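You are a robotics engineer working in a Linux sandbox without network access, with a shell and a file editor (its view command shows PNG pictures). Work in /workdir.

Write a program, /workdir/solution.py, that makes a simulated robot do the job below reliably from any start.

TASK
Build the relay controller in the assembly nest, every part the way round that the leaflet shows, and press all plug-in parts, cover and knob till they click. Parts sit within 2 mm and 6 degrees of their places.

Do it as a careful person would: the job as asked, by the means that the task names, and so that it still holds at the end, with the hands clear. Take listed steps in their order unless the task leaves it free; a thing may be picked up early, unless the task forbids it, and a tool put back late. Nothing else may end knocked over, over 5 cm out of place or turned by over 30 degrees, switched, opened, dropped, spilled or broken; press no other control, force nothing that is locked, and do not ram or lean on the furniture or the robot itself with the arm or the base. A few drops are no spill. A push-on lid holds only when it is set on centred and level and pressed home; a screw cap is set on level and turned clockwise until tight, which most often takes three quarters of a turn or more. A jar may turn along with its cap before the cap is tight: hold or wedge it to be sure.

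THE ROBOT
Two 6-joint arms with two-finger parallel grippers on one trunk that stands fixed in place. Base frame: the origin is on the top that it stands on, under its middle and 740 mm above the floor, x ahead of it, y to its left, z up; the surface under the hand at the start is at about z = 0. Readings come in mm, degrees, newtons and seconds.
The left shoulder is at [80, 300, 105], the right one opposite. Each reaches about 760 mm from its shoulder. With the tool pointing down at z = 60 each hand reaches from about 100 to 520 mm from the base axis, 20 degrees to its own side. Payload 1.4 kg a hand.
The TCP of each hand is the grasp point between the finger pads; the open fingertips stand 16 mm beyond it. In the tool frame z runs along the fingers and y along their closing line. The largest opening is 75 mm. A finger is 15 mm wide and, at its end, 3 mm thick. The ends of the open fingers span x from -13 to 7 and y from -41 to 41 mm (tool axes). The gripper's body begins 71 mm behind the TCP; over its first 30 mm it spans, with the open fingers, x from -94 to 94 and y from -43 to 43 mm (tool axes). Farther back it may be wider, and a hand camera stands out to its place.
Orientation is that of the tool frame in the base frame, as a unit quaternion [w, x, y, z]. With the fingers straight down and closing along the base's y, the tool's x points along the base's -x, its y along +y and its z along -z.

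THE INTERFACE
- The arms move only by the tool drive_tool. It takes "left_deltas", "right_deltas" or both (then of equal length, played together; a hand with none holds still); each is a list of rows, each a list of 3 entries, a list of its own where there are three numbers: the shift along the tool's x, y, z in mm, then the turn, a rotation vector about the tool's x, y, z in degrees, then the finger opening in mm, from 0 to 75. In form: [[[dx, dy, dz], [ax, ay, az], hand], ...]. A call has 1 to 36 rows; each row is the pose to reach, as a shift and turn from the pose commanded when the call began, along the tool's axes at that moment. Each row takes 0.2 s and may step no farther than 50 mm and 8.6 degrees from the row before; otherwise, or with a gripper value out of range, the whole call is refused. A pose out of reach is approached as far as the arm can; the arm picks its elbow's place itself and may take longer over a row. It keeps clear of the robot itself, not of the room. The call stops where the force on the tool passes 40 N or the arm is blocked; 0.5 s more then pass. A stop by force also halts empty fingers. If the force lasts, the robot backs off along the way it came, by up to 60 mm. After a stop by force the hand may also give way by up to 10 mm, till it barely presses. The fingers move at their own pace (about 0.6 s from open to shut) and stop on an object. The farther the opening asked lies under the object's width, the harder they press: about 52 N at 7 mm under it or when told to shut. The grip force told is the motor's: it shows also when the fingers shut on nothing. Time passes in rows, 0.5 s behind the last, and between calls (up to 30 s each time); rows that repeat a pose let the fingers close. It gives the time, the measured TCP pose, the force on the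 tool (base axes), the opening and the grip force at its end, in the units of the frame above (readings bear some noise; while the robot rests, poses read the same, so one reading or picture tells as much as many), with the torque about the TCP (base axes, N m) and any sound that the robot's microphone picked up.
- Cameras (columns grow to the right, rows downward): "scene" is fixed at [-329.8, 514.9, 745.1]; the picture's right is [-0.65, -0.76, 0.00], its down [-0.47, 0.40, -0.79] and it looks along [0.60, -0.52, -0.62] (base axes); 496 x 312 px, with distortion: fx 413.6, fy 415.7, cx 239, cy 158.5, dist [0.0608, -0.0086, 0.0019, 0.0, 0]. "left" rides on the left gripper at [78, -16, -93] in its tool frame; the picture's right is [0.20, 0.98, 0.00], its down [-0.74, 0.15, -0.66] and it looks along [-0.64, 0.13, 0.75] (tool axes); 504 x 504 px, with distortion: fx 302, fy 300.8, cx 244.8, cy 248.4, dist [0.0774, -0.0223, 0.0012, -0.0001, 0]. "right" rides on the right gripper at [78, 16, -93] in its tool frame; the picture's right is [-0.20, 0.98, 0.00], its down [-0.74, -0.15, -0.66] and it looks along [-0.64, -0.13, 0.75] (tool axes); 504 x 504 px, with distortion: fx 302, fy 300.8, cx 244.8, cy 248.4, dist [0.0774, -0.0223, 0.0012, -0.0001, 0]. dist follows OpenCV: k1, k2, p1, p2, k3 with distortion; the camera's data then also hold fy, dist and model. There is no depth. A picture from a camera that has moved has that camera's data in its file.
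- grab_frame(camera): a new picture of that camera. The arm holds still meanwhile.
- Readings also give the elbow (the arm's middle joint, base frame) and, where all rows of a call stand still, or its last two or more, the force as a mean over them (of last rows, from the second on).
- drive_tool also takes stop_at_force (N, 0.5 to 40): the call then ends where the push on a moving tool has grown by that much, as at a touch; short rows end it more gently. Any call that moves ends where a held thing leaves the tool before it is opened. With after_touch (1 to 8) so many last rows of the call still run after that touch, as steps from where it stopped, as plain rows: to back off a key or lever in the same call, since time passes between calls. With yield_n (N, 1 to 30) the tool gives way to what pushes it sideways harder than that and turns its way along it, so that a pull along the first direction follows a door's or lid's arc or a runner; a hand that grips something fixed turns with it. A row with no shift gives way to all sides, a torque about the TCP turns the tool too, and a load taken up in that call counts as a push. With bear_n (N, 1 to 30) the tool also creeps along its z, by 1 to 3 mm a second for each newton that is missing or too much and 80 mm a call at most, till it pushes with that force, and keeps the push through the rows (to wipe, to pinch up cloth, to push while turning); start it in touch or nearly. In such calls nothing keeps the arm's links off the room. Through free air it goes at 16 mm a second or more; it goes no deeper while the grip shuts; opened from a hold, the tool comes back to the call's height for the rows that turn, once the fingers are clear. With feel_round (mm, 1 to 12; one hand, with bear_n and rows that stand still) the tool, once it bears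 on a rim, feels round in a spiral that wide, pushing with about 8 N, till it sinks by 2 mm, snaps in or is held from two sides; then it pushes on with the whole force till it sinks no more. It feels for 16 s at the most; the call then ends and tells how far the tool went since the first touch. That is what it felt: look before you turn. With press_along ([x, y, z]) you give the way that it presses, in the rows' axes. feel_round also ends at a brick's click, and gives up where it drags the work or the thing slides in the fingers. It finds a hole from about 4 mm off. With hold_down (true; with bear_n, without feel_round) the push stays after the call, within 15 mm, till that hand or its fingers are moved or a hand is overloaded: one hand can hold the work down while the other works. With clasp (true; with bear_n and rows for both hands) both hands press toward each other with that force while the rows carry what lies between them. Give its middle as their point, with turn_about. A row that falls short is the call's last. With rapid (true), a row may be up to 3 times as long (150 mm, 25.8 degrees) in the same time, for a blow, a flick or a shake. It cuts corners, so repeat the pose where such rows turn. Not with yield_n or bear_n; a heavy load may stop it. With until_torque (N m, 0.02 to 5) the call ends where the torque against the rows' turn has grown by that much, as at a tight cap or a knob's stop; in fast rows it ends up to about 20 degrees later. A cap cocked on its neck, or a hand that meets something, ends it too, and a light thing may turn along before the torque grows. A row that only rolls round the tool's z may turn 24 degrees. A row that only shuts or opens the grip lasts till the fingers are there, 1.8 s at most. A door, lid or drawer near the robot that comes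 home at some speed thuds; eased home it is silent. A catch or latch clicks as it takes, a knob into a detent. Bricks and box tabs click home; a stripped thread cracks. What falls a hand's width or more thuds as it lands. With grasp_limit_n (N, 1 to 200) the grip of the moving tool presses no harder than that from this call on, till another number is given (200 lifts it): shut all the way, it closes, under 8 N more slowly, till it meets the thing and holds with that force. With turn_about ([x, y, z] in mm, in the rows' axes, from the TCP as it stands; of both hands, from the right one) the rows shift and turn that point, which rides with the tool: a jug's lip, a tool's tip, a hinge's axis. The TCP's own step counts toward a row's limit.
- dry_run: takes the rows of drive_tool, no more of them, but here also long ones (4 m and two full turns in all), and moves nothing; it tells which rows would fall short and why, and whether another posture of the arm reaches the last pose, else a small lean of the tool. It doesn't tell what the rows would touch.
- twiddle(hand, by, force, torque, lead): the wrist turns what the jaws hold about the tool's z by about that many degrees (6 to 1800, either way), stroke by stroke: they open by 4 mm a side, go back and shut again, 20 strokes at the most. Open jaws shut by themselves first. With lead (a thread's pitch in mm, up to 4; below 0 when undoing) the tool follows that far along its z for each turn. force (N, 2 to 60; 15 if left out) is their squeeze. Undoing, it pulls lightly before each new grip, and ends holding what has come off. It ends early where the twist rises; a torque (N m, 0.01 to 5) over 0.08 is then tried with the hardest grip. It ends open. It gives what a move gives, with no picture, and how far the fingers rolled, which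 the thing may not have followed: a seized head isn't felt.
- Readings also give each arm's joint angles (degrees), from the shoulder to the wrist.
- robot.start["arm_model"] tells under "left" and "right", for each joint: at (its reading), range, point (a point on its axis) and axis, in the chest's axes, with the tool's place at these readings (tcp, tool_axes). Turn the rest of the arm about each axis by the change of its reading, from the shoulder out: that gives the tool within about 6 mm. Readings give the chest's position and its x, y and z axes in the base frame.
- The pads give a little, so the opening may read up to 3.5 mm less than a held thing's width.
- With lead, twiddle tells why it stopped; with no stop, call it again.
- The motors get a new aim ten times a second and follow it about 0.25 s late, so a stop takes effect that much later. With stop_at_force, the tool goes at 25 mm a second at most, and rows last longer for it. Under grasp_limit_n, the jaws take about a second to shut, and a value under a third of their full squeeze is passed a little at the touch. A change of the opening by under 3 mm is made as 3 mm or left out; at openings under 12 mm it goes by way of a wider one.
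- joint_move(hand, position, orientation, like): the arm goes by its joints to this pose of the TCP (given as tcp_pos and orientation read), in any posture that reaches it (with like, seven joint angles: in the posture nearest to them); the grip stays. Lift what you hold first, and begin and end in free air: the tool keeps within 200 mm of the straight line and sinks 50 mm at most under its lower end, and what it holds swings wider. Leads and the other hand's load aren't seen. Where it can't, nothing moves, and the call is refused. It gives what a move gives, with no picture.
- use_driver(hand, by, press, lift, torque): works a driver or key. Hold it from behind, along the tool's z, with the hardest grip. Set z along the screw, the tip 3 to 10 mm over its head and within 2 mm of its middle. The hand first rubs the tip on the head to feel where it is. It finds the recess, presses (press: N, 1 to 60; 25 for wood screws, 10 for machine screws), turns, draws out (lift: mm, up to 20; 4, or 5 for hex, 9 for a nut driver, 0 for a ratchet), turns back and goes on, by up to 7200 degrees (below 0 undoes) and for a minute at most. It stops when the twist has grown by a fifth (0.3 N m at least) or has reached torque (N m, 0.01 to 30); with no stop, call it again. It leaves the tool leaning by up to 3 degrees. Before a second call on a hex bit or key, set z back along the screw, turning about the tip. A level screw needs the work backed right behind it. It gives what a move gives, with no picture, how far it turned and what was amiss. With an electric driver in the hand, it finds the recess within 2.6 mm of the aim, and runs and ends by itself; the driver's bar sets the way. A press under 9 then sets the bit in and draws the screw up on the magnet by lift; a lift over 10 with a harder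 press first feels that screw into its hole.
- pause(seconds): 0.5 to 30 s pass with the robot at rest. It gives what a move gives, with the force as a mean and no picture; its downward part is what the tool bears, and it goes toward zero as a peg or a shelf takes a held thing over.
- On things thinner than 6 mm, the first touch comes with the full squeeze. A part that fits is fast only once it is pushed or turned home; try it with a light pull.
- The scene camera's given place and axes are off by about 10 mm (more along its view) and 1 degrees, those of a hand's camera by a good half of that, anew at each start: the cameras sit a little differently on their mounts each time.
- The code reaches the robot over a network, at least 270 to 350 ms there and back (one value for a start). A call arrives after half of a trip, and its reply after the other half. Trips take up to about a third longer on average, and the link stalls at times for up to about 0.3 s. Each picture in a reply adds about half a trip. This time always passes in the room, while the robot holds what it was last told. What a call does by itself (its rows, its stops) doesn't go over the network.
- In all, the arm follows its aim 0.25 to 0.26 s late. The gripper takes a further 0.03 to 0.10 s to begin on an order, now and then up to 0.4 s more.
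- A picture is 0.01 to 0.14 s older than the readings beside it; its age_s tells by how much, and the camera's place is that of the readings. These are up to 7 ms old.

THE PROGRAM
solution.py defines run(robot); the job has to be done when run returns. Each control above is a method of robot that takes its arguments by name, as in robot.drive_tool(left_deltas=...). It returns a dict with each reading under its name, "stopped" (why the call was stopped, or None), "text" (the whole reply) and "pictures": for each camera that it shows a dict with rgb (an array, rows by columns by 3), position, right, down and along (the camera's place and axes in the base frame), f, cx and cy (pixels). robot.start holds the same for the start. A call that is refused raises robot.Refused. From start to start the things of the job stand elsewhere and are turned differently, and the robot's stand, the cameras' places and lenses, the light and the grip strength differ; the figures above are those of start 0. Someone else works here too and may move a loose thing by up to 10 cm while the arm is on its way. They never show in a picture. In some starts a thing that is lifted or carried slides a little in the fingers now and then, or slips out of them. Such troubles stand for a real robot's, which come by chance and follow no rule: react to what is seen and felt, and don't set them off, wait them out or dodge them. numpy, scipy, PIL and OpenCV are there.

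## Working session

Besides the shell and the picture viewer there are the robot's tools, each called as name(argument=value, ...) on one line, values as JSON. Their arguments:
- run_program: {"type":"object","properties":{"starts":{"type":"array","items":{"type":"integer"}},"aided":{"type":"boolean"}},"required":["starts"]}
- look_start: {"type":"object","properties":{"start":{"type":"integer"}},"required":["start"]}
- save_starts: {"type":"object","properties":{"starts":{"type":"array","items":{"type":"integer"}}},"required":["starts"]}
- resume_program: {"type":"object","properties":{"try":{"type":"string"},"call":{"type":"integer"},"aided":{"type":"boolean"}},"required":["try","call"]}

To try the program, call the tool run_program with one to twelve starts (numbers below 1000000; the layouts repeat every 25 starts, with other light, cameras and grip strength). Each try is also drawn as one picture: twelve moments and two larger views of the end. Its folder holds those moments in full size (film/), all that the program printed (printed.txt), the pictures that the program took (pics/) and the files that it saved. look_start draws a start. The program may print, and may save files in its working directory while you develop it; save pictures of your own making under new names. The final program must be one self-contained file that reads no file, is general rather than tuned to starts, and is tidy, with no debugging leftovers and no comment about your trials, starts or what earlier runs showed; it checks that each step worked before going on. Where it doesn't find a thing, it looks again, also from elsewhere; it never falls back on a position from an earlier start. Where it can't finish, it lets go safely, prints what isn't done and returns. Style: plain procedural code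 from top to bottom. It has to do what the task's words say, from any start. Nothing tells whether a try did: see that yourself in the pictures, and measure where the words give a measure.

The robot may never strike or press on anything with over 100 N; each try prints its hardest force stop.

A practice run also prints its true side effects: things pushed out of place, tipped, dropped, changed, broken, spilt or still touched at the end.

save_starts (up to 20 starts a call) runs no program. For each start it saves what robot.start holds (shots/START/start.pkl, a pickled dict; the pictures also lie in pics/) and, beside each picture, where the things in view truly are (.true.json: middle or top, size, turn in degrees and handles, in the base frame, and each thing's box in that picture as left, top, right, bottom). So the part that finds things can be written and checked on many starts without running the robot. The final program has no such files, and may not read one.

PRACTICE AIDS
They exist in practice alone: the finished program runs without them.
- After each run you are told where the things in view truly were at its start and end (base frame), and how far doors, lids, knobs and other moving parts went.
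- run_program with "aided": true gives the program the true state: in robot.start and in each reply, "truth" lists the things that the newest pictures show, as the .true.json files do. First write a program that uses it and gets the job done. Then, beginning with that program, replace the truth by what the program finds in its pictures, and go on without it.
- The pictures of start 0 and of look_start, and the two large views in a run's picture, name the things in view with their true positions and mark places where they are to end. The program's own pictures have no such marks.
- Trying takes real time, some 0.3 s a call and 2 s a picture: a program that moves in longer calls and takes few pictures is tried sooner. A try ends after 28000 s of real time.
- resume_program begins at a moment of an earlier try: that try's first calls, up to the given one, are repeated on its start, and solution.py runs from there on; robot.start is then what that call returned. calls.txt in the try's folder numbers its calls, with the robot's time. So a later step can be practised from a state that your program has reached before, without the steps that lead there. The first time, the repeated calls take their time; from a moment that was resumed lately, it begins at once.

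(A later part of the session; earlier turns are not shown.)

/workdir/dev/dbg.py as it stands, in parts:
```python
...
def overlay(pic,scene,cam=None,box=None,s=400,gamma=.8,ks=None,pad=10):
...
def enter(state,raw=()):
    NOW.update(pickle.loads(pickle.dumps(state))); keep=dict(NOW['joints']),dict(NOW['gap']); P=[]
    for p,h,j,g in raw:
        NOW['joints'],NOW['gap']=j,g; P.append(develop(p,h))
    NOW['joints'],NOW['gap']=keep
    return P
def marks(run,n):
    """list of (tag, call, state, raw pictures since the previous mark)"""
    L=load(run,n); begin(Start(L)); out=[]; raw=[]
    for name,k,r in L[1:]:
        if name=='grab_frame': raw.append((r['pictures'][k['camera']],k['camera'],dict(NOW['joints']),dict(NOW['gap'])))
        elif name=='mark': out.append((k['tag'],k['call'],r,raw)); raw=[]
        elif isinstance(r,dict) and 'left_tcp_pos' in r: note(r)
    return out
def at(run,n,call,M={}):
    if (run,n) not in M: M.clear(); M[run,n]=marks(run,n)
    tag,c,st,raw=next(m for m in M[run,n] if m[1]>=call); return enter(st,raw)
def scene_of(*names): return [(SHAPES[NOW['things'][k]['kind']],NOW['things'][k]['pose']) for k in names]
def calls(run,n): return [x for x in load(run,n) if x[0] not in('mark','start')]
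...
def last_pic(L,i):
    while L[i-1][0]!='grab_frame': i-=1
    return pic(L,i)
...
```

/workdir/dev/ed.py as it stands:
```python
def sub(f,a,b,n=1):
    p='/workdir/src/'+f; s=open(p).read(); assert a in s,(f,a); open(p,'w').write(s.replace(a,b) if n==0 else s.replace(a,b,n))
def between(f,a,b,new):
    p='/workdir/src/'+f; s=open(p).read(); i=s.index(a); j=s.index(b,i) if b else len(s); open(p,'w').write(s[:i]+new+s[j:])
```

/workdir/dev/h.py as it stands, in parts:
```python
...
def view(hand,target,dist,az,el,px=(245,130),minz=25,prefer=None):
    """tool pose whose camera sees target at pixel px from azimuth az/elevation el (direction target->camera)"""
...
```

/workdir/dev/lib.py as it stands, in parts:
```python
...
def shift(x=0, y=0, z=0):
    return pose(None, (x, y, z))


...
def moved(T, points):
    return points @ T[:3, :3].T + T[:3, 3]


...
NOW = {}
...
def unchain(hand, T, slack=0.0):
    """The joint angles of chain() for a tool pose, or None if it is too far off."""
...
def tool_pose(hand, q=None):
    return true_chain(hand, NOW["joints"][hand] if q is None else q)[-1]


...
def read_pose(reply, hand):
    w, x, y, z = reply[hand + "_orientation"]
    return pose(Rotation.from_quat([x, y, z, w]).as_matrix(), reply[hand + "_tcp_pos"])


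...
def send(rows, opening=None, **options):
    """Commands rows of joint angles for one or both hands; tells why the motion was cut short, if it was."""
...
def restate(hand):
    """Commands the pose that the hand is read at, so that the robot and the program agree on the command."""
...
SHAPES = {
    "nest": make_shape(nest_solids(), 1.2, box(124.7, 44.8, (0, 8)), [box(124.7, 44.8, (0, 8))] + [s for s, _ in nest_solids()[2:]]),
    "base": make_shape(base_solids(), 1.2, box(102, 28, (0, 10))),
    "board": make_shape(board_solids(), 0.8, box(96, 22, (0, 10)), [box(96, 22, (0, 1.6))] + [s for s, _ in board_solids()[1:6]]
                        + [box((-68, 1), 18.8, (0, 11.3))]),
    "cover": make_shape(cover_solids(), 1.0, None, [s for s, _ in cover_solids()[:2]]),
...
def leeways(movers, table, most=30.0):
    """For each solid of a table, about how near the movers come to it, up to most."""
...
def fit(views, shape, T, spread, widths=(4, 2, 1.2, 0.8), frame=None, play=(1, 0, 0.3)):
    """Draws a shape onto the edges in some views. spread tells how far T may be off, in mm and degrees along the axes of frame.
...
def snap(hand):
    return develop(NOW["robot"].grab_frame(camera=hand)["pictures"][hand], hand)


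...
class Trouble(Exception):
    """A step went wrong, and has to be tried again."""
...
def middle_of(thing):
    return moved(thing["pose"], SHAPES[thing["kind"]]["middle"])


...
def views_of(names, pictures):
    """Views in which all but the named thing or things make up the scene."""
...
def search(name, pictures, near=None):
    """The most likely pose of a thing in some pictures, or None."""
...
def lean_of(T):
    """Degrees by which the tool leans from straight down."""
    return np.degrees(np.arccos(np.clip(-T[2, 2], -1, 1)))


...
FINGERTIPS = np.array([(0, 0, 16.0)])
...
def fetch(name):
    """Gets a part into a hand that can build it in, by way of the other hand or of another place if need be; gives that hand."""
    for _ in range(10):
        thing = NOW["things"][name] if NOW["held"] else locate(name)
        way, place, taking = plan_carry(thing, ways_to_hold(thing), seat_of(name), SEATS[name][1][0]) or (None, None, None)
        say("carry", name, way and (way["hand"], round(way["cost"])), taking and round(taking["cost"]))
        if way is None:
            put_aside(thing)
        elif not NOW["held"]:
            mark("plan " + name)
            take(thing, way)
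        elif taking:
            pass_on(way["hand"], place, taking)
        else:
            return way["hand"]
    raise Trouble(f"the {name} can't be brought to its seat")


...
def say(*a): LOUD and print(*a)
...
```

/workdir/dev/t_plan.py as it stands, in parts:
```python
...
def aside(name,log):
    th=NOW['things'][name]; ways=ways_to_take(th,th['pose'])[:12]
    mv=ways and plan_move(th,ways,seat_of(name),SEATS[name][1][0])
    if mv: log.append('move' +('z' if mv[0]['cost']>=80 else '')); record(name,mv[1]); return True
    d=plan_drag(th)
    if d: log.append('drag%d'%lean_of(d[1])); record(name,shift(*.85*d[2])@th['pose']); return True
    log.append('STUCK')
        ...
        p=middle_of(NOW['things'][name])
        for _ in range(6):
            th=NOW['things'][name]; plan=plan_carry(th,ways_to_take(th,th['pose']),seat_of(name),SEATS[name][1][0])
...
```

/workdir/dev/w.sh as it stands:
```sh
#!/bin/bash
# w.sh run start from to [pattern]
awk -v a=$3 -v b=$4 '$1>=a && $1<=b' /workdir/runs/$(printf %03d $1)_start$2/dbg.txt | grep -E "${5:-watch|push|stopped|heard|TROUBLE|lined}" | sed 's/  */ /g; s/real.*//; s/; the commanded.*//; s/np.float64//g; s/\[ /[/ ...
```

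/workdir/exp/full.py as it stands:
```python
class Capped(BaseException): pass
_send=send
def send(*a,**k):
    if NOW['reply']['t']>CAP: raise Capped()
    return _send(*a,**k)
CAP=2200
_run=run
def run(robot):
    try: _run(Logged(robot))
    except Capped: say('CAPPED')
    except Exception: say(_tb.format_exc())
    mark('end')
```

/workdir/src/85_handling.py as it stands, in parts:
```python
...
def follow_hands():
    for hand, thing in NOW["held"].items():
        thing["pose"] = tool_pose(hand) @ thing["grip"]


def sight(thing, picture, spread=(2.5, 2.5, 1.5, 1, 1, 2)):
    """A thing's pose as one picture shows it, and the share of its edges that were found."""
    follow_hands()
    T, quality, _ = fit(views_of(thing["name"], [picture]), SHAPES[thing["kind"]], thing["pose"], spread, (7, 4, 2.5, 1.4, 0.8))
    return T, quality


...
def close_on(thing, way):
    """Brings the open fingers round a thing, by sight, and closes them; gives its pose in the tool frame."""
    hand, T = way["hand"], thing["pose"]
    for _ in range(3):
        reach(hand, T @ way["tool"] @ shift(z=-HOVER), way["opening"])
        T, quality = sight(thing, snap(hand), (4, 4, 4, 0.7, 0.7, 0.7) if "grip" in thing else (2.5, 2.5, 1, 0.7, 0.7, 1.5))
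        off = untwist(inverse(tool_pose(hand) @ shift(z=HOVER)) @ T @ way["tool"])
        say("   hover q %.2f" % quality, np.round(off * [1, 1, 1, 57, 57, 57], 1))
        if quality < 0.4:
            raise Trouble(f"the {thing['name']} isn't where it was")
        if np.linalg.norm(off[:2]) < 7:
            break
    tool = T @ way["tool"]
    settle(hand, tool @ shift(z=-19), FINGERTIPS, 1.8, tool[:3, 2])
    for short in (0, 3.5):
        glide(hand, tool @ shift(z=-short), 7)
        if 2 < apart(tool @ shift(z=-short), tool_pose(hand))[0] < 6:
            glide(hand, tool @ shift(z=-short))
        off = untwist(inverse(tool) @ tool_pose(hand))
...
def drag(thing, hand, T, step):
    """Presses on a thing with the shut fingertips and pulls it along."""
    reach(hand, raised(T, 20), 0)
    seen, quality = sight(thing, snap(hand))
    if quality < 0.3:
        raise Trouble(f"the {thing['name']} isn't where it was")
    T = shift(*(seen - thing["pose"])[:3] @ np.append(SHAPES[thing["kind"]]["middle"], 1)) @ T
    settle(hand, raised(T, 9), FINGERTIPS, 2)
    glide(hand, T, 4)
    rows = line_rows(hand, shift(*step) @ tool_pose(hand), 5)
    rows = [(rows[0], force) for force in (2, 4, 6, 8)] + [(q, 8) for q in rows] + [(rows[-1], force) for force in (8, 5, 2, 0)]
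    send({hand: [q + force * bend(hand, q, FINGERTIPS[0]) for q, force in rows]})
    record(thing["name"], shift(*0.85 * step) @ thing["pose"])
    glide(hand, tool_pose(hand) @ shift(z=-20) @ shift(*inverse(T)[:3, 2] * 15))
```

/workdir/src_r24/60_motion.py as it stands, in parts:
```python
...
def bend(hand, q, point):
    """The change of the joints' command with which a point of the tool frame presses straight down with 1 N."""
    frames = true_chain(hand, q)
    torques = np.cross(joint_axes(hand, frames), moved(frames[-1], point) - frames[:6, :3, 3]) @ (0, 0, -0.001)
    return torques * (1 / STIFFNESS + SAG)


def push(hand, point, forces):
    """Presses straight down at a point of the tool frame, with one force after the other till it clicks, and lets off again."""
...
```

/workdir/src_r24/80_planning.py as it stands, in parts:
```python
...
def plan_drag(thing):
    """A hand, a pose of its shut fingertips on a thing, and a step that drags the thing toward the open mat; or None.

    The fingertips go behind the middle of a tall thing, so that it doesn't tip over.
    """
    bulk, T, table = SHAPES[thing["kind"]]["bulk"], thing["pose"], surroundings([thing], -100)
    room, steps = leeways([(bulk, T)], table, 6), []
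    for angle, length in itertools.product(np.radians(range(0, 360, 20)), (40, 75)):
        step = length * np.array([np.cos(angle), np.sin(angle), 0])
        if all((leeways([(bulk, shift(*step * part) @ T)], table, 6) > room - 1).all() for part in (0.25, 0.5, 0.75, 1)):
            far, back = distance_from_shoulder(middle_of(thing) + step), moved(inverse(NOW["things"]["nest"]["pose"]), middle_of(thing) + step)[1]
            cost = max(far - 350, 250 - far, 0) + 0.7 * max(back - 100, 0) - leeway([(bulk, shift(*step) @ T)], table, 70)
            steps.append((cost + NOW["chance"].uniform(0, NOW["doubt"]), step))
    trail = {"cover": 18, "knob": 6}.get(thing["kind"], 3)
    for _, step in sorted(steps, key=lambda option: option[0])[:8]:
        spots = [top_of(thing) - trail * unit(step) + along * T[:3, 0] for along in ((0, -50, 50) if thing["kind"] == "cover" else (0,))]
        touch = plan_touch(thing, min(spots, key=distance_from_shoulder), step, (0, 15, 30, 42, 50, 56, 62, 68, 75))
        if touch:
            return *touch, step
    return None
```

```bash
cd /workdir/dev && ./w.sh 24 414 590 640 "watch|push|stopped|heard|TROUBLE|aim|final|built" | cut -c1-110; python - <<'E'
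from dbg import *
L=calls(24,414); print(len(L)); 
for i in range(622,len(L)+1):
    n,k,r=L[i-1]
    if n!='grab_frame': print(i,n,[ (a[:5],len(v)) for a,v in k.items() if 'deltas' in a],r['left_tcp_pos'],r['right_tcp_pos'],r['left_finger_gap'],r['right_finger_gap'],r['left_contact_force'],r['right_contact_force'],r.get('heard'))
E
```

```text
 614 1205 watch [-2. 1.9 22.6 -0.6 -0.9 -0.1]
 617 1211 watch [-0.7 -1.1 18.7 -0.4 -0.4 0.3]
 622 1220 aim [0. 0.]
 625 1222 watch [-0.7 -1.8 8.3 -2.8 2.2 -0.9]
 626 1228 push 22 [4.0, 0.0, 24.8]
 627 1230 heard snap
 630 1231 watch [21.4 -3.1 8.6 -4.8 0.3 0.7]
 630 1231 final green plug [21.38 -3.05 8.6 ]
 630 1231 ## final green plug 
 632 1238 ## built green plug 
635
622 drive_tool [('left_', 1)] [442.7, 224.8, 64.2] [409.3, 78.0, 54.9] 30.1 0.0 [-2.5, -0.4, 0.3] [0.4, 0.3, 0.6] None
623 drive_tool [('left_', 5)] [443.5, 223.6, 61.0] [409.4, 78.0, 54.8] 30.1 0.0 [7.1, 0.2, 4.2] [-0.4, 0.0, 0.0] None
626 drive_tool [('left_', 7)] [441.6, 225.1, 54.8] [409.2, 78.0, 54.6] 30.1 0.0 [4.0, 0.0, 24.8] [-0.1, 0.4, 1.7] None
627 drive_tool [('left_', 3)] [453.5, 221.6, 83.0] [409.3, 77.9, 54.7] 30.1 0.0 [7.2, 0.0, 0.1] [0.0, -0.3, 0.0] snap
628 joint_move [] [456.8, 225.6, 77.8] [409.3, 77.9, 54.7] 30.1 0.0 [-0.1, -0.1, -0.5] [0.3, -0.3, 0.1] None
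631 drive_tool [('left_', 1)] [453.9, 223.2, 79.4] [409.3, 77.9, 54.7] 38.1 0.0 [-0.5, 0.9, -0.4] [0.0, -0.2, 0.7] None
632 drive_tool [('left_', 2)] [453.0, 226.3, 98.8] [409.3, 78.0, 54.7] 38.1 0.0 [-6.3, -0.8, -2.5] [0.5, 0.1, 1.3] None
633 drive_tool [('right', 30)] [453.9, 226.2, 99.5] [211.1, -370.7, 201.1] 38.1 0.0 [1.2, -0.9, -0.5] [-0.2, -0.1, 0.0] None
634 drive_tool [('left_', 9)] [213.9, 373.1, 199.9] [210.9, -370.5, 201.0] 38.1 0.0 [1.4, -0.7, 0.5] [0.3, 0.0, 0.0] None
635 drive_tool [('right', 1)] [214.0, 372.9, 199.9] [210.9, -370.6, 201.0] 38.1 0.0 [-0.1, 0.2, 0.6] [-0.5, 1.0, -0.5] None
```

View /workdir/runs/024_start414/film.png

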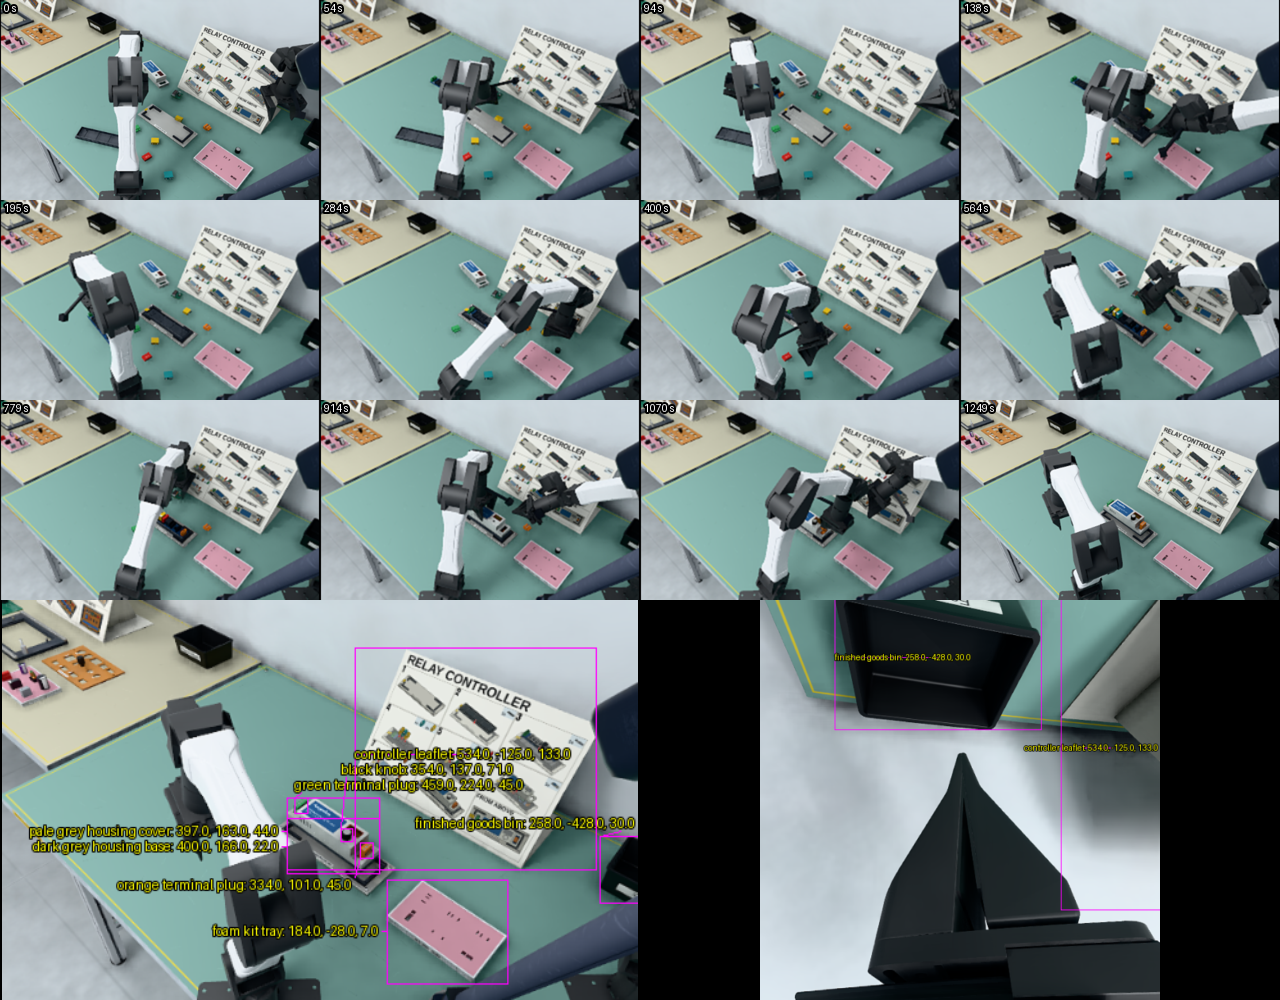

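```bash
cd /workdir/dev && python - <<'E'
from dbg import *
L=calls(24,414)
for i in (623,626,627):
    n,k,r=L[i-1]; print(i,[np.round(x[0]+x[1],1).tolist() for x in k['left_deltas']]); print(r['text'][:420].replace('\n',' | ')); print(r['left_joint angles'],r['t'])
E
grep -h -o -E "\b(row|rows) [^.;]*(short|reach)[^.;]*" ../runs/024_*/calls.txt | head; sed -n 625,629p ../runs/024_start414/calls.txt | cut -c1-200
```

```text
623 [[-0.2, 1.0, 5.4, -0.4, 0.2, -0.1], [-0.3, 1.3, 8.2, -0.5, 0.2, -0.1], [-0.4, 1.6, 11.0, -0.6, 0.2, -0.1], [-0.5, 1.9, 13.7, -0.7, 0.1, -0.1], [-0.6, 2.1, 16.3, -0.8, 0.1, -0.1]]
t: 1221.9 | left_tcp_pos: [443.5, 223.6, 61.0] | left_orientation: [-0.043, -0.387, 0.919, -0.056] | left_contact_force: [7.1, 0.2, 4.2] | left_ft_torque: [0.02, 0.04, 0.01] | left_finger_gap: 30.1 | left_grip_force: 42.0 | left_joint angles: [3.1, 35.1, 0.0, 74.8, 71.8, 82.1, 48.7] | left_elbow: [230.9, 291.0, 321.0] | right_tcp_pos: [409.4, 78.0, 54.8] | right_orientation: [-0.293, 0.942, -0.149, -0.062] | right_contact_force: [-0.4, 0.
[3.1, 35.1, 0.0, 74.8, 71.8, 82.1, 48.7] 1221.9
626 [[-1.4, 3.8, 9.1, -1.4, 0.1, -0.1], [-2.6, 7.8, 18.2, -2.9, 0.3, -0.3], [-3.7, 12.0, 27.1, -4.3, 0.4, -0.4], [-4.6, 16.3, 35.9, -5.7, 0.5, -0.5], [-5.4, 20.8, 44.7, -7.2, 0.7, -0.5], [-6.0, 25.5, 53.3, -8.6, 0.8, -0.6], [-6.0, 25.5, 53.3, -8.6, 0.8, -0.6]]
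t: 1228.1 | left_tcp_pos: [441.6, 225.1, 54.8] | left_orientation: [-0.045, -0.388, 0.919, -0.054] | left_contact_force: [4.0, 0.0, 24.8] | left_ft_torque: [-0.03, -0.16, 0.01] | left_finger_gap: 30.1 | left_grip_force: 41.7 | left_joint angles: [3.0, 35.1, 0.0, 76.2, 70.6, 82.2, 48.6] | left_elbow: [230.9, 291.0, 321.0] | right_tcp_pos: [409.2, 78.0, 54.6] | right_orientation: [-0.293, 0.942, -0.149, -0.062] | right_contact_force: [-0.1,
[3.0, 35.1, 0.0, 76.2, 70.6, 82.2, 48.6] 1228.1
627 [[1.5, -5.9, -16.6, 2.6, -0.2, 0.1], [3.5, -11.1, -33.5, 5.2, -0.5, 0.3], [5.6, -15.1, -47.7, 7.3, -0.7, 0.5]]
t: 1230.2 | left_tcp_pos: [453.5, 221.6, 83.0] | left_orientation: [-0.013, -0.384, 0.919, -0.09] | left_contact_force: [7.2, 0.0, 0.1] | left_ft_torque: [0.16, -0.27, -0.05] | left_finger_gap: 30.1 | left_grip_force: 41.6 | left_joint angles: [2.5, 32.3, 0.0, 74.1, 70.5, 80.1, 48.2] | left_elbow: [220.9, 293.1, 328.0] | right_tcp_pos: [409.3, 77.9, 54.7] | right_orientation: [-0.293, 0.942, -0.149, -0.062] | right_contact_force: [0.0, -0
[2.5, 32.3, 0.0, 74.1, 70.5, 80.1, 48.2] 1230.2
625 1222.8 s grab_frame
626 1228.1 s drive_tool
627 1230.2 s drive_tool
628 1231.3 s joint_move
629 1231.7 s grab_frame
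```

```bash
cd /workdir/dev && python - <<'E'
from dbg import *
import glob,gc
L=calls(24,414)
for i in (626,627):
    n,k,r=L[i-1]; print([l for l in r['text'].split('\n') if not l.startswith(('left_','right_','chest'))],[x for x in r if not x.startswith(('left_','right_'))])
del L
for d in sorted(glob.glob('../runs/024_start*')):
    n=int(d.split('start')[1]); L=calls(24,n); out=[]
    for i in range(2,len(L)-1):
        if L[i+1][0]=='joint_move' and L[i][0]=='drive_tool' and L[i-1][0]=='drive_tool':
            h=L[i+1][1]['hand']; rows=L[i][1].get(h+'_deltas')
            if rows and len(rows)==3:
                a,b,c=[np.array(L[j][2][h+'_tcp_pos']) for j in (i-1,i,i+1)]
                out.append('%d%s'%(round(c[2]-a[2]),'*' if L[i][2].get('heard') else ''))
    print(n,' '.join(out),flush=True); del L; gc.collect()
E
```

```text
['t: 1228.1', "left joints allow a turn about the tool's z of: [170.0, -70.0]"] ['stopped', 'text', 't', "left joints allow a turn about the tool's z of", 'chest position', 'chest axes', 'pictures']
['t: 1230.2', "left joints allow a turn about the tool's z of: [170.0, -70.0]", 'heard: snap'] ['stopped', 'text', 't', "left joints allow a turn about the tool's z of", 'chest position', 'chest axes', 'heard', 'pictures']
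403 2 1 6 7 6 4 4* -16 6 6 4 7 8 6 4 4 5 5
404 1 1 3 8 10 7 7 5 8 5 5 5 3 4 4
407 2 1 5 7 11 8 8 8 9 7 11 5 6 6 4 5 5 5
408 2 1 4 9 6 6 11 6 9 4 4 4 6 5
409 2 26 2 5 5 5 6 5 7 6
410 1 2 5 7 10 5 7 7 6 9 5 4 5 4 8 8 4 4 5
413 2 2 5 6 5 4 4 7 5 4 6 8 6 4
414 2 2 5 6 7 10 5 5 5 5 5 23*
417 1 1 3 7 6 5 4 3 6 4
418 1 1 3 3 5 7 5 7 4 3 4 3 4
423 1 1 4 4 4 5 7 4 3 5 3 6 6 6 6 6 6 7 6 6 6 6 6 6 6 7 6 7 7 6 6 6 8 6
424 1 2 1 4 4 7* 4 5 5 4 4 4 4 4
```

```bash
cd /workdir/dev && python - <<'E'
from dbg import *
import gc
def show(L,a,b,h):
    for i in range(a,b+1):
        n,k,r=L[i-1]
        if n!='grab_frame':
            rows=k.get(h+'_deltas')
            print(i,n[:5],len(rows) if rows else '',np.round(rows[-1][0],1) if rows else '',r['t'],r[h+'_tcp_pos'],r[h+'_contact_force'],r.get('heard') or '',(r['stopped'] or '')[:300])
L=calls(24,409)
for i in range(2,len(L)-1):
    if L[i+1][0]=='joint_move' and L[i][0]=='drive_tool' and L[i-1][0]=='drive_tool':
        h=L[i+1][1]['hand']; rows=L[i][1].get(h+'_deltas')
        if rows and len(rows)==3 and L[i+1][2][h+'_tcp_pos'][2]-L[i-1][2][h+'_tcp_pos'][2]>20: show(L,i-4,i+3,h)
del L; gc.collect()
L=calls(24,403); show(L,222,242,'left')
E
./w.sh 24 403 215 242
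```

```text
83 drive 2 [ 1.9  1.2 14.4] 185.2 [225.4, -216.5, 47.2] [0.0, -0.1, 1.6]  
84 drive 3 [ 1.5 -1.5 19. ] 186.6 [225.0, -217.5, 27.8] [-0.7, -0.3, 0.8]  
85 drive 1 [0. 0. 0.] 188.1 [225.4, -217.7, 27.4] [-0.7, 0.7, 2.0]  
86 drive 1 [0. 0. 0.] 189.2 [225.4, -217.7, 27.4] [-0.5, -0.4, 0.2]  
87 drive 3 [ -2.7  -0.2 -27.6] 191.7 [226.4, -217.3, 53.2] [-0.4, 0.7, -0.5]  stopped in row 3 (right hand): the held thing left the tool; the commanded pose is now the measured one
88 joint   192.8 [226.3, -217.4, 53.2] [0.8, -0.2, 0.2]  
224 drive 1 [-2.1 -0.   1.5] 424.2 [419.2, 197.2, 60.8] [-0.7, -0.4, -1.1]  
225 drive 1 [1.8 1.9 0.4] 425.3 [417.7, 197.8, 60.9] [-0.3, 1.0, 0.2]  
226 drive 1 [-1.3 -2.2  0.2] 426.3 [419.3, 197.1, 60.8] [1.8, 0.2, 0.8]  
227 drive 1 [ 1.1  2.2 -0.3] 427.3 [417.8, 197.9, 61.0] [-0.6, 0.4, -0.6]  
228 drive 4 [ 0.1 -0.9 13.2] 429.0 [419.1, 197.1, 56.4] [-1.1, 2.5, 4.2]  
231 drive 7 [ 8.7 27.1 49.5] 433.0 [417.6, 197.3, 49.0] [0.6, 1.2, 22.2]  
232 drive 3 [ -6.1 -16.7 -45.1] 434.4 [419.2, 198.2, 52.6] [3.1, -0.6, 5.4]  
233 joint   435.4 [418.3, 196.8, 53.5] [-1.7, 1.0, -1.2]  
236 drive 9 [12.2 35.5 61.8] 439.8 [416.7, 198.5, 47.0] [0.2, 0.8, 24.6]  
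237 drive 3 [1.9 4.2 9.1] 441.4 [419.6, 196.5, 50.9] [4.5, -1.3, 4.3] snap stopped in row 3 (left hand): the force on the tool passed its limit at 40 N (the readings are from after the stop); the commanded pose is now the measured one
238 joint   442.5 [419.2, 196.9, 51.2] [-3.4, 0.3, -1.1]  
241 drive 1 [0. 0. 0.] 445.4 [419.7, 196.9, 51.2] [-0.2, 0.9, -0.7]  
242 drive 2 [ -0.9  -0.4 -22.6] 446.6 [419.3, 198.2, 70.5] [-5.3, 0.0, -2.2]  
 215 412 watch [1.3 0.1 5.3 0.1 -0. -0.3]
 216 416 push 22 [3.8, -1.1, 25.2]
 220 418 watch [1.5 0.2 5.5 0.4 -0.6 -0.1]
 223 421 watch [2.3 -1.1 8.3 0. -0.5 -0.4]
 227 427 ## lined yellow relay 
 230 429 watch [0.9 0.2 5.3 0.2 -0.1 0. ]
 231 433 push 22 [0.6, 1.2, 22.2]
 235 435 watch [0.5 0.2 1.7 0.3 -0.1 0.1]
 236 440 push 28 [0.2, 0.8, 24.6]
 237 441 heard snap
 237 441 stopped: stopped in row 3 (left hand): the force on the tool passed its limit at 40 N (the readings are from after the stop)
 240 442 watch [-0.5 0.3 -0.4 0.6 0.3 -0. ]
```

```bash
cd /workdir/dev && python - <<'E'
from ed import *
between('60_motion.py','def push','def set_jaws','''def push(hand, point, forces):
    """Presses straight down at a point of the tool frame and lets off again, with one force after the other till it clicks."""
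    start, per_newton = NOW["command"][hand], bend(hand, NOW["joints"][hand], point)
    for force in forces:
        shares = [*np.linspace(0, 1, force // 4 + 2)[1:], 1, 1, 1, 1, 1, 0.7, 0.4, 0.15]
        if send({hand: [start + share * force * per_newton for share in shares]}):
            return
        say("   push", force)
        if NOW["clicks"]:
            break
    restate(hand)


''')
E
./w.sh 24 409 549 580 "knob" | cut -c1-130;  ./w.sh 24 417 436 480 "cover|settled" | cut -c1-130; python - <<'E'
from dbg import *
import gc
L=calls(24,409); P=at(24,409,567)
a=[last_pic(L,565),overlay(P[-1],scene_of('knob','leaflet'),box=[0,0,504,504],s=504)]
print(np.degrees(NOW['joints']['right']),lean_of(tool_pose('right')),middle_of(NOW['things']['knob']),tool_pose('right')[:3,3])
del L; gc.collect()
L=calls(24,417)
b=[last_pic(L,i) for i in (460,462,468)]
a.append(b[0]*0)
cv2.imwrite('../v/a.png',np.vstack([np.hstack(a),np.hstack(b)])[:,:,::-1])
E
```

```text
 553 1206 knob 1 right q 0.86 lead 1409 [731.3 -133.8 -0.3] [-0. 0.01 1. ]
 555 1211 knob 2 right q 0.85 lead 1654 [730.7 -132.5 0.9] [0. 0.01 1. ]
 555 1211 carry knob None None
 555 1211 move knob [] None
 555 1211 TROUBLE the knob can't be moved
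 555 1211 ## trouble knob 
 557 1216 knob 1 right q 0.84 lead 1390 [731.2 -131.4 2. ] [0.01 0.01 1. ]
 559 1219 knob 2 right q 0.84 lead 1698 [731.2 -132.8 1.7] [0.01 0.01 1. ]
 559 1219 carry knob None None
 559 1219 move knob [] None
 559 1219 TROUBLE the knob can't be moved
 559 1219 ## trouble knob 
 563 1235 knob 1 right q 0.83 lead 1407 [733.7 -130.6 0.6] [0.03 -0.01 1. ]
 565 1244 knob 2 right q 0.83 lead 1719 [730.5 -132. 1.7] [-0.01 0.01 1. ]
 565 1244 carry knob None None
 565 1244 move knob [] ('right', (62.0), array([-37.5 , -64.95, 0. ]))
 567 1253 TROUBLE the knob isn't where it was
 567 1253 ## trouble knob 
 569 1256 knob 1 right q 0.84 lead 1414 [731.7 -134.1 0.6] [0.01 0.01 1. ]
 571 1265 knob 2 right q 0.84 lead 1836 [731.2 -133.9 1.4] [0.02 0.01 1. ]
 571 1265 carry knob None None
 571 1265 move knob [] ('right', (62.0), array([-13.02, -73.86, 0. ]))
 574 1276 TROUBLE the knob isn't where it was
 574 1276 ## trouble knob 
 576 1280 knob 1 right q 0.85 lead 1411 [730. -131.3 0.8] [0.01 0.01 1. ]
 578 1289 knob 2 right q 0.84 lead 1819 [730.7 -131.1 0.8] [0.01 -0. 1. ]
 578 1289 carry knob None None
 578 1289 move knob [] ('right', (68.0), array([-37.5 , -64.95, 0. ]))
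 580 1299 TROUBLE the knob isn't where it was
 580 1299 ## trouble knob 
 438 812 cover 1 left q 0.89 lead 1854 [812.3 244.3 0.1] [0.01 0.01 1. ]
 440 820 cover 2 left q 0.89 lead 2269 [812.2 243.9 -0.2] [0.01 0.01 1. ]
 440 820 carry cover None None
 440 820 move cover [] ('left', (68.0), array([-57.45, 48.21, 0. ]))
 443 830 settled 0 [0.01 0.36 -2.7 ]
 448 841 cover 1 left q 0.89 lead 1642 [773.7 273.1 0.5] [0.01 0. 1. ]
 450 850 cover 2 left q 0.88 lead 3254 [773.7 274. 0.3] [0. 0. 1.]
 450 850 carry cover None None
 450 850 move cover [] ('left', (56.0), array([-57.45, 48.21, 0. ]))
 453 863 settled 0 [0.68 0.08 -0.03]
 458 874 cover 1 left q 0.89 lead 2810 [740.5 300.2 1. ] [0. 0.01 1. ]
 460 881 cover 2 left q 0.89 lead 4890 [740.6 301. 0.7] [0. 0. 1.]
 460 881 carry cover None None
 460 881 move cover [] ('left', (50.0), array([-70.48, 25.65, 0. ]))
 463 887 settled 0 [0.38 -0.72 -1.64]
 468 899 cover blank 0.24
 470 902 cover blank 0.28
[ 6.26 64.89 50.52  0.47 65.31 78.74] 62.198852427936345 [ 731.57 -130.6     8.06] [ 722.61 -134.14   47.7 ]
```

View /workdir/v/a.png

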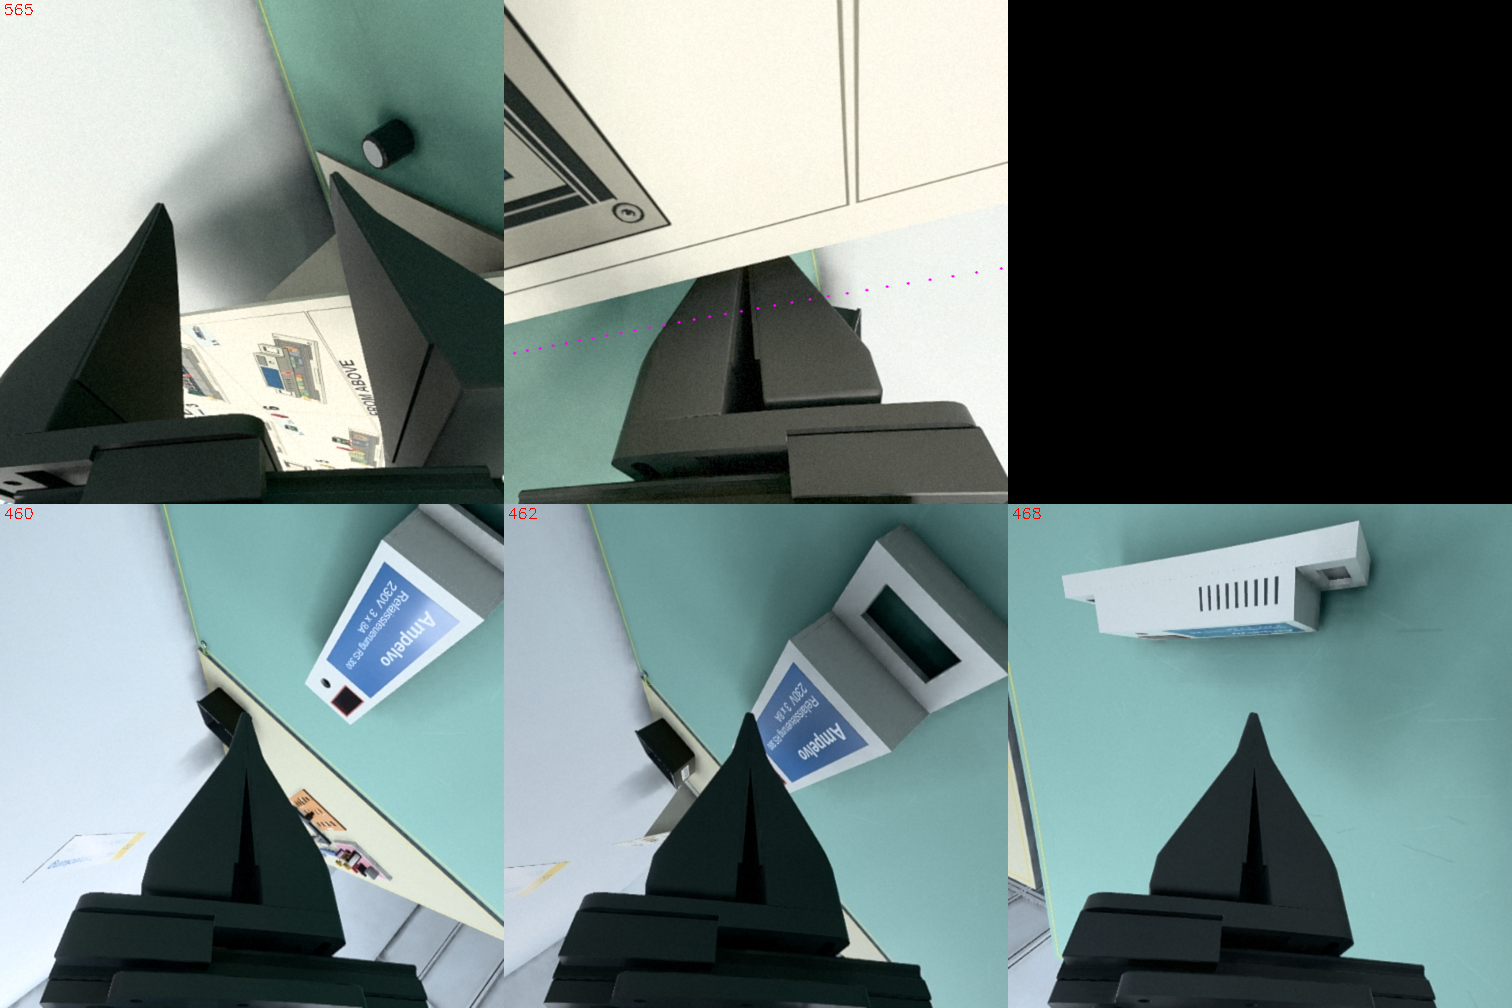

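```bash
cd /workdir/dev && cat > t_drag.py <<'E'
from dbg import *
import sys,re,gc
for spec in sys.argv[1:]:
    run,n=map(int,spec.split(':'))
    lines=open(f'../runs/{run:03d}_start{n}/dbg.txt').read().split('\n')
    ds=[(int(l.split()[0]),'left' if 'left' in l else 'right') for l in lines if re.search(r'move cover (\[\]|None) \(',l)]
    if not ds: continue
    L=calls(run,n); M=marks(run,n); st=next(m for m in M if m[1]>ds[0][0])[2]; enter(st); del M
    for c,h in ds:
        def cov(call):
            l=[l for l in lines if l.split()[:1]==[str(call)] and ' cover 2' in l]
            return np.array(re.findall(r'-?\d+\.?\d*',l[0].split('[')[1])[:2],float) if l else np.array([np.nan]*2)
        i=next(i for i in range(c+2,c+12) if L[i-1][0]=='drive_tool' and len(L[i-1][1].get(h+'_deltas',[]))>14 and L[i-2][0]!='grab_frame')
        tip=lambda j: moved(tool_pose(h,unchain(h,read_pose(L[j-1][2],h),1)),FINGERTIPS[0])
        nxt=[int(l.split()[0]) for l in lines if ' cover 2' in l and int(l.split()[0])>i]
        a,b=tip(i-1),tip(i); c0,c1=cov(c),cov(nxt[0]) if nxt else cov(0)
        print(n,c,'lean %d'%lean_of(tool_pose(h,unchain(h,read_pose(L[i-2][2],h),1))),'tip-cover',(a[:2]-c0).round(),'z %.0f->%.0f'%(a[2],b[2]),'tip moved',(b-a)[:2].round(),'cover moved',(c1-c0).round(),L[i-1][2][h+'_contact_force'],flush=True)
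    del L; gc.collect()
E
python t_drag.py 24:403 24:407 24:408 24:417 24:418 24:424 24:410 24:414 22:303 22:317
```

```text
403 718 lean 56 tip-cover [  2. -62.] z 41->41 tip moved [-54.  43.] cover moved [-26.  19.] [-1.1, 0.0, -0.7]
403 728 lean 50 tip-cover [ -3. -57.] z 44->44 tip moved [-56.  46.] cover moved [-28.  26.] [7.4, 1.8, -1.6]
403 738 lean 42 tip-cover [ -6. -55.] z 43->44 tip moved [-52.  45.] cover moved [-35.  32.] [-4.4, -0.1, -1.4]
408 400 lean 56 tip-cover [-29.  13.] z 41->42 tip moved [-54.  45.] cover moved [-41.  30.] [0.5, -1.3, -0.3]
417 440 lean 68 tip-cover [ -2. -60.] z 41->41 tip moved [-57.  44.] cover moved [-38.  30.] [-0.7, -0.5, -2.3]
417 450 lean 56 tip-cover [-13. -55.] z 41->41 tip moved [-56.  43.] cover moved [-33.  27.] [3.5, -0.4, -0.5]
417 460 lean 50 tip-cover [-19. -38.] z 42->35 tip moved [-72.  28.] cover moved [-15.  19.] [-4.2, 0.2, -1.0]
418 384 lean 56 tip-cover [-25. -33.] z 41->41 tip moved [-67.  25.] cover moved [-45.  15.] [-4.1, -0.7, 0.5]
424 403 lean 50 tip-cover [-25. -43.] z 41->43 tip moved [-53.  45.] cover moved [-35.  30.] [0.4, -0.1, -1.0]
410 446 lean 30 tip-cover [-11. -55.] z 44->44 tip moved [-26.  23.] cover moved [-13.  13.] [-1.2, -0.5, 0.1]
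303 881 lean 56 tip-cover [  3. -60.] z 40->42 tip moved [-54.  45.] cover moved [-36.  31.] [-1.2, 0.4, -2.3]
303 891 lean 42 tip-cover [ -6. -56.] z 41->41 tip moved [-56.  47.] cover moved [-37.  32.] [2.4, 0.9, -2.1]
303 901 lean 42 tip-cover [ -7. -50.] z 42->44 tip moved [-64.  24.] cover moved [-44.  16.] [6.5, 0.5, -0.4]
317 572 lean 68 tip-cover [ -3. -60.] z 42->43 tip moved [-55.  49.] cover moved [-44.  35.] [1.9, -0.1, -0.8]
317 582 lean 56 tip-cover [ -8. -51.] z 41->42 tip moved [-67.  23.] cover moved [-52.  14.] [-4.1, -0.2, 0.7]
317 594 lean 42 tip-cover [-14. -45.] z 43->44 tip moved [-65.  25.] cover moved [-28.  10.] [-4.6, -0.1, -1.1]
```

```bash
cd /workdir/dev && (./w.sh 24 409 175 212 "teal relay 2|move"; ./w.sh 24 409 426 465 "display 2|move"; ./w.sh 24 403 797 815 "knob 2|move";  ./w.sh 24 423 476 495 "plug 2|move"; for s in 404 407 408 410 413 418 424; do grep -B3 -A12 -E "move knob (\[\]|None) \(" ../runs/024_start$s/dbg.txt | grep -E "knob 2|move"; done) | cut -c1-120; python - <<'E'
from dbg import *
L=calls(24,417)
n,k,r=L[464]; print(n,[np.round(x[0]).tolist() for x in k['left_deltas']], r['t']-L[463][2]['t'])
E
```

```text
 179 381 teal relay 2 right q 0.81 lead 129 [752.2 -311.1 4.7] [1. 0. -0.01]
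 179 381 move teal relay [] ('right', (50.0), array([-70.48, 25.65, 0. ]))
 189 411 teal relay 2 right q 0.80 lead 140 [688.2 -294. 7. ] [1. -0. -0.01]
 189 411 move teal relay [] ('right', (42.0), array([-70.48, 25.65, 0. ]))
 199 432 teal relay 2 right q 0.83 lead 244 [642.9 -280.9 7. ] [1. -0. -0.02]
 199 432 move teal relay [] ('right', (29.999999999999993), array([-57.45, 48.21, 0. ]))
 209 463 teal relay 2 right q 0.82 lead 195 [595.8 -233.3 6.9] [1. -0. -0.02]
 209 463 move teal relay ('right', (115.6064921794152), array([289.63, 68.64, 6.1 ])) False
 432 931 display 2 right q 0.76 lead 1504 [759.4 -466.7 0.5] [0. -0.01 1. ]
 432 931 move display [] ('right', (62.0), array([-57.45, -48.21, 0. ]))
 442 953 display 2 right q 0.76 lead 1552 [717.2 -509.6 0.6] [-0. -0.01 1. ]
 442 953 move display [] ('right', (56.0), array([-57.45, -48.21, 0. ]))
 452 980 display 2 right q 0.74 lead 1757 [666.3 -558.2 0.4] [-0.01 -0.01 1. ]
 452 980 move display [] ('right', (50.0), array([-70.48, -25.65, 0. ]))
 464 1010 display 2 right q 0.73 lead 1512 [599.4 -577. 0.9] [0. -0.01 1. ]
 464 1010 move display ('right', (48.63763289237724), array([260.25, 92.21, 0. ])) False
 802 1625 knob 2 right q 0.84 lead 1766 [221.2 -241.2 1.5] [0. 0.01 1. ]
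 802 1625 move knob [] ('right', (0.0), array([13.02, 73.86, 0. ]))
 812 1650 knob 2 right q 0.83 lead 1691 [231.8 -180.1 0.3] [0.01 -0.01 1. ]
 481 921 orange plug 2 right q 0.82 lead 170 [250.1 -267.8 5. ] [1. 0.02 0.03]
 481 921 move orange plug [] ('right', (0.0), array([75., 0., 0.]))
 491 946 orange plug 2 right q 0.82 lead 144 [305. -267.9 3.9] [1. 0. 0.01]
 491 946 move orange plug ('right', (18.292111779928707), array([304.47, 146.94, 6.4 ])) False
drive_tool [[4.0, 15.0, -0.0], [12.0, 30.0, 6.0], [21.0, 46.0, 12.0], [29.0, 61.0, 17.0], [29.0, 61.0, 17.0], [30.0, 64.0, 13.0], [30.0, 67.0, 10.0], [30.0, 70.0, 6.0], [30.0, 73.0, 2.0], [31.0, 76.0, -2.0], [31.0, 78.0, -6.0], [31.0, 81.0, -9.0], [31.0, 84.0, -13.0], [32.0, 87.0, -17.0], [32.0, 90.0, -21.0], [32.0, 92.0, -25.0], [32.0, 95.0, -28.0], [33.0, 98.0, -32.0], [33.0, 101.0, -36.0], [33.0, 104.0, -40.0], [33.0, 104.0, -40.0], [21.0, 83.0, -45.0], [9.0, 62.0, -52.0], [1.0, 48.0, -57.0]] 5.7000000000000455
```

```bash
cd /workdir/dev && python - <<'E'
from ed import *
sub('80_planning.py','''        if all((leeways([(bulk, shift(*step * part) @ T)], table, 6) > room - 1).all() for part in (0.25, 0.5, 0.75, 1)):
''','''        across = {"cover": abs(step @ T[:3, 1]), "knob": length}.get(thing["kind"], 0)
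        if across < 41 and all((leeways([(bulk, shift(*step * part) @ T)], table, 6) > room - 1).all() for part in (0.25, 0.5, 0.75, 1)):
''')
sub('80_planning.py','''    The fingertips go behind the middle of a tall thing, so that it doesn't tip over.
''','''    The fingertips creep forward on the thing. So that a tall one doesn't tip, they start behind its middle and go only a short way.
''')
sub('80_planning.py','{"cover": 18, "knob": 6}','{"cover": 19, "knob": 6}')
sub('85_handling.py','''    """A thing's pose as one picture shows it, and the share of its edges that were found."""
    follow_hands()
    T, quality, _ = fit(views_of(thing["name"], [picture]), SHAPES[thing["kind"]], thing["pose"], spread, (7, 4, 2.5, 1.4, 0.8))
    return T, quality
''','''    """A thing's pose as one picture shows it; the known pose if something stands in the way of the view."""
    follow_hands()
    T, quality, sightings = fit(views_of(thing["name"], [picture]), SHAPES[thing["kind"]], thing["pose"], spread, (7, 4, 2.5, 1.4, 0.8))
    say("   sight q %.2f" % quality, [s["sought"] for s in sightings])
    if sum(s["sought"] for s in sightings) < 15:
        return thing["pose"]
    if quality < 0.35:
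        raise Trouble(f"the {thing['name']} isn't where it was")
    return T
''')
sub('85_handling.py','''        T, quality = sight(thing,''','''        T = sight(thing,''')
sub('85_handling.py','''        say("   hover q %.2f" % quality, np.round(off * [1, 1, 1, 57, 57, 57], 1))
        if quality < 0.4:
            raise Trouble(f"the {thing['name']} isn't where it was")
''','''        say("   hover", np.round(off * [1, 1, 1, 57, 57, 57], 1))
''')
sub('85_handling.py','''    seen, quality = sight(thing, snap(hand))
    if quality < 0.3:
        raise Trouble(f"the {thing['name']} isn't where it was")
''','''    seen = sight(thing, snap(hand))
''')
sub('85_handling.py','shift(*0.85 * step)','shift(*0.7 * step)')
sub('../dev/t_plan.py','shift(*.85*d[2])','shift(*(.55 if name=="cover" else .8)*d[2])')
sub('../dev/t_plan.py','for _ in range(6):','for _ in range(10):')
E
grep -h "hover q" ../runs/024_*/dbg.txt | awk '{print $5}' | sort -n | head -8 | tr '\n' ' '; cd .. && ./build.sh exp/full.py; cd dev; ./w.sh 24 403 242 500 "teal relay 2|move|carry" | cut -c1-125 | awk '{$2="";print}' | grep -v "carry teal relay None"
```

```text
0.47 0.52 0.62 0.62 0.62 0.62 0.62 0.63 247  teal relay 2 right q 0.78 lead 31 [94.7 179.5 12.6] [1. -0.02 -0.01]
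247  move teal relay ('left', (95.40387658703013), array([323.42, 288.71, 8.6 ])) False
269  teal relay 2 left q 0.81 lead 188 [323. 288.5 7.2] [1. 0.01 -0.01]
269  move teal relay ('left', (8.527042283636973), array([318.38, 300.17, 6.1 ])) False
286  teal relay 2 left q 0.80 lead 110 [317.9 301. 6.2] [1. 0.02 0.01]
286  move teal relay ('left', (8.617004160470934), array([308.81, 301.29, 6.1 ])) False
303  teal relay 2 left q 0.81 lead 121 [307.5 301.6 7.2] [1. 0.01 -0. ]
303  move teal relay ('left', (88.22422362064165), array([341.78, 290.28, 6.1 ])) False
320  teal relay 2 left q 0.82 lead 167 [341.5 288.5 6.9] [1. 0.01 -0.01]
320  move teal relay ('left', (98.4720195558822), array([304.62, 280.74, 6.1 ])) False
337  teal relay 2 left q 0.81 lead 112 [303.8 280. 6.8] [1. 0.01 0.01]
337  move teal relay ('left', (53.91712552089366), array([351.51, 322.23, 6.1 ])) False
354  teal relay 2 left q 0.79 lead 99 [352.5 322.9 6. ] [1. -0.01 -0. ]
354  move teal relay ('left', (8.737959320524524), array([346.04, 341.74, 6.1 ])) False
371  teal relay 2 left q 0.84 lead 176 [345.9 342. 6.4] [1. 0.01 -0.01]
371  move teal relay ('left', (8.854337190649893), array([318.14, 262.45, 6.1 ])) False
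388  teal relay 2 left q 0.84 lead 192 [317.5 262.6 6.7] [1. -0.01 -0.01]
388  move teal relay ('left', (88.62082726612165), array([314.33, 302.56, 6.1 ])) False
405  teal relay 2 left q 0.77 lead 85 [313.4 304.1 7. ] [1. 0.01 0. ]
405  move teal relay ('left', (8.413559149466067), array([320.38, 310.3 , 6.1 ])) False
422  teal relay 2 left q 0.81 lead 93 [318.7 309.7 6.3] [1. -0.01 -0.01]
422  move teal relay ('left', (16.503631986497464), array([321.54, 281.94, 6.1 ])) False
439  teal relay 2 left q 0.83 lead 124 [318.8 282.4 7.1] [1. 0.01 -0.02]
439  move teal relay ('left', (10.151388017200802), array([320.26, 309.73, 6.1 ])) False
456  teal relay 2 left q 0.81 lead 76 [320.5 308.7 6.4] [1. 0.02 0.01]
456  move teal relay ('left', (19.6849537523321), array([297.58, 269.87, 6.1 ])) False
473  teal relay 2 left q 0.81 lead 104 [295.2 268.4 6.9] [1. 0. -0.02]
473  move teal relay ('left', (16.60172841705473), array([316.5 , 305.33, 6.1 ])) False
490  teal relay 2 left q 0.81 lead 118 [315.8 305.2 6.6] [1. 0.02 0. ]
490  move teal relay ('left', (13.266866359162412), array([276.63, -93.77, 6.1 ])) False
```

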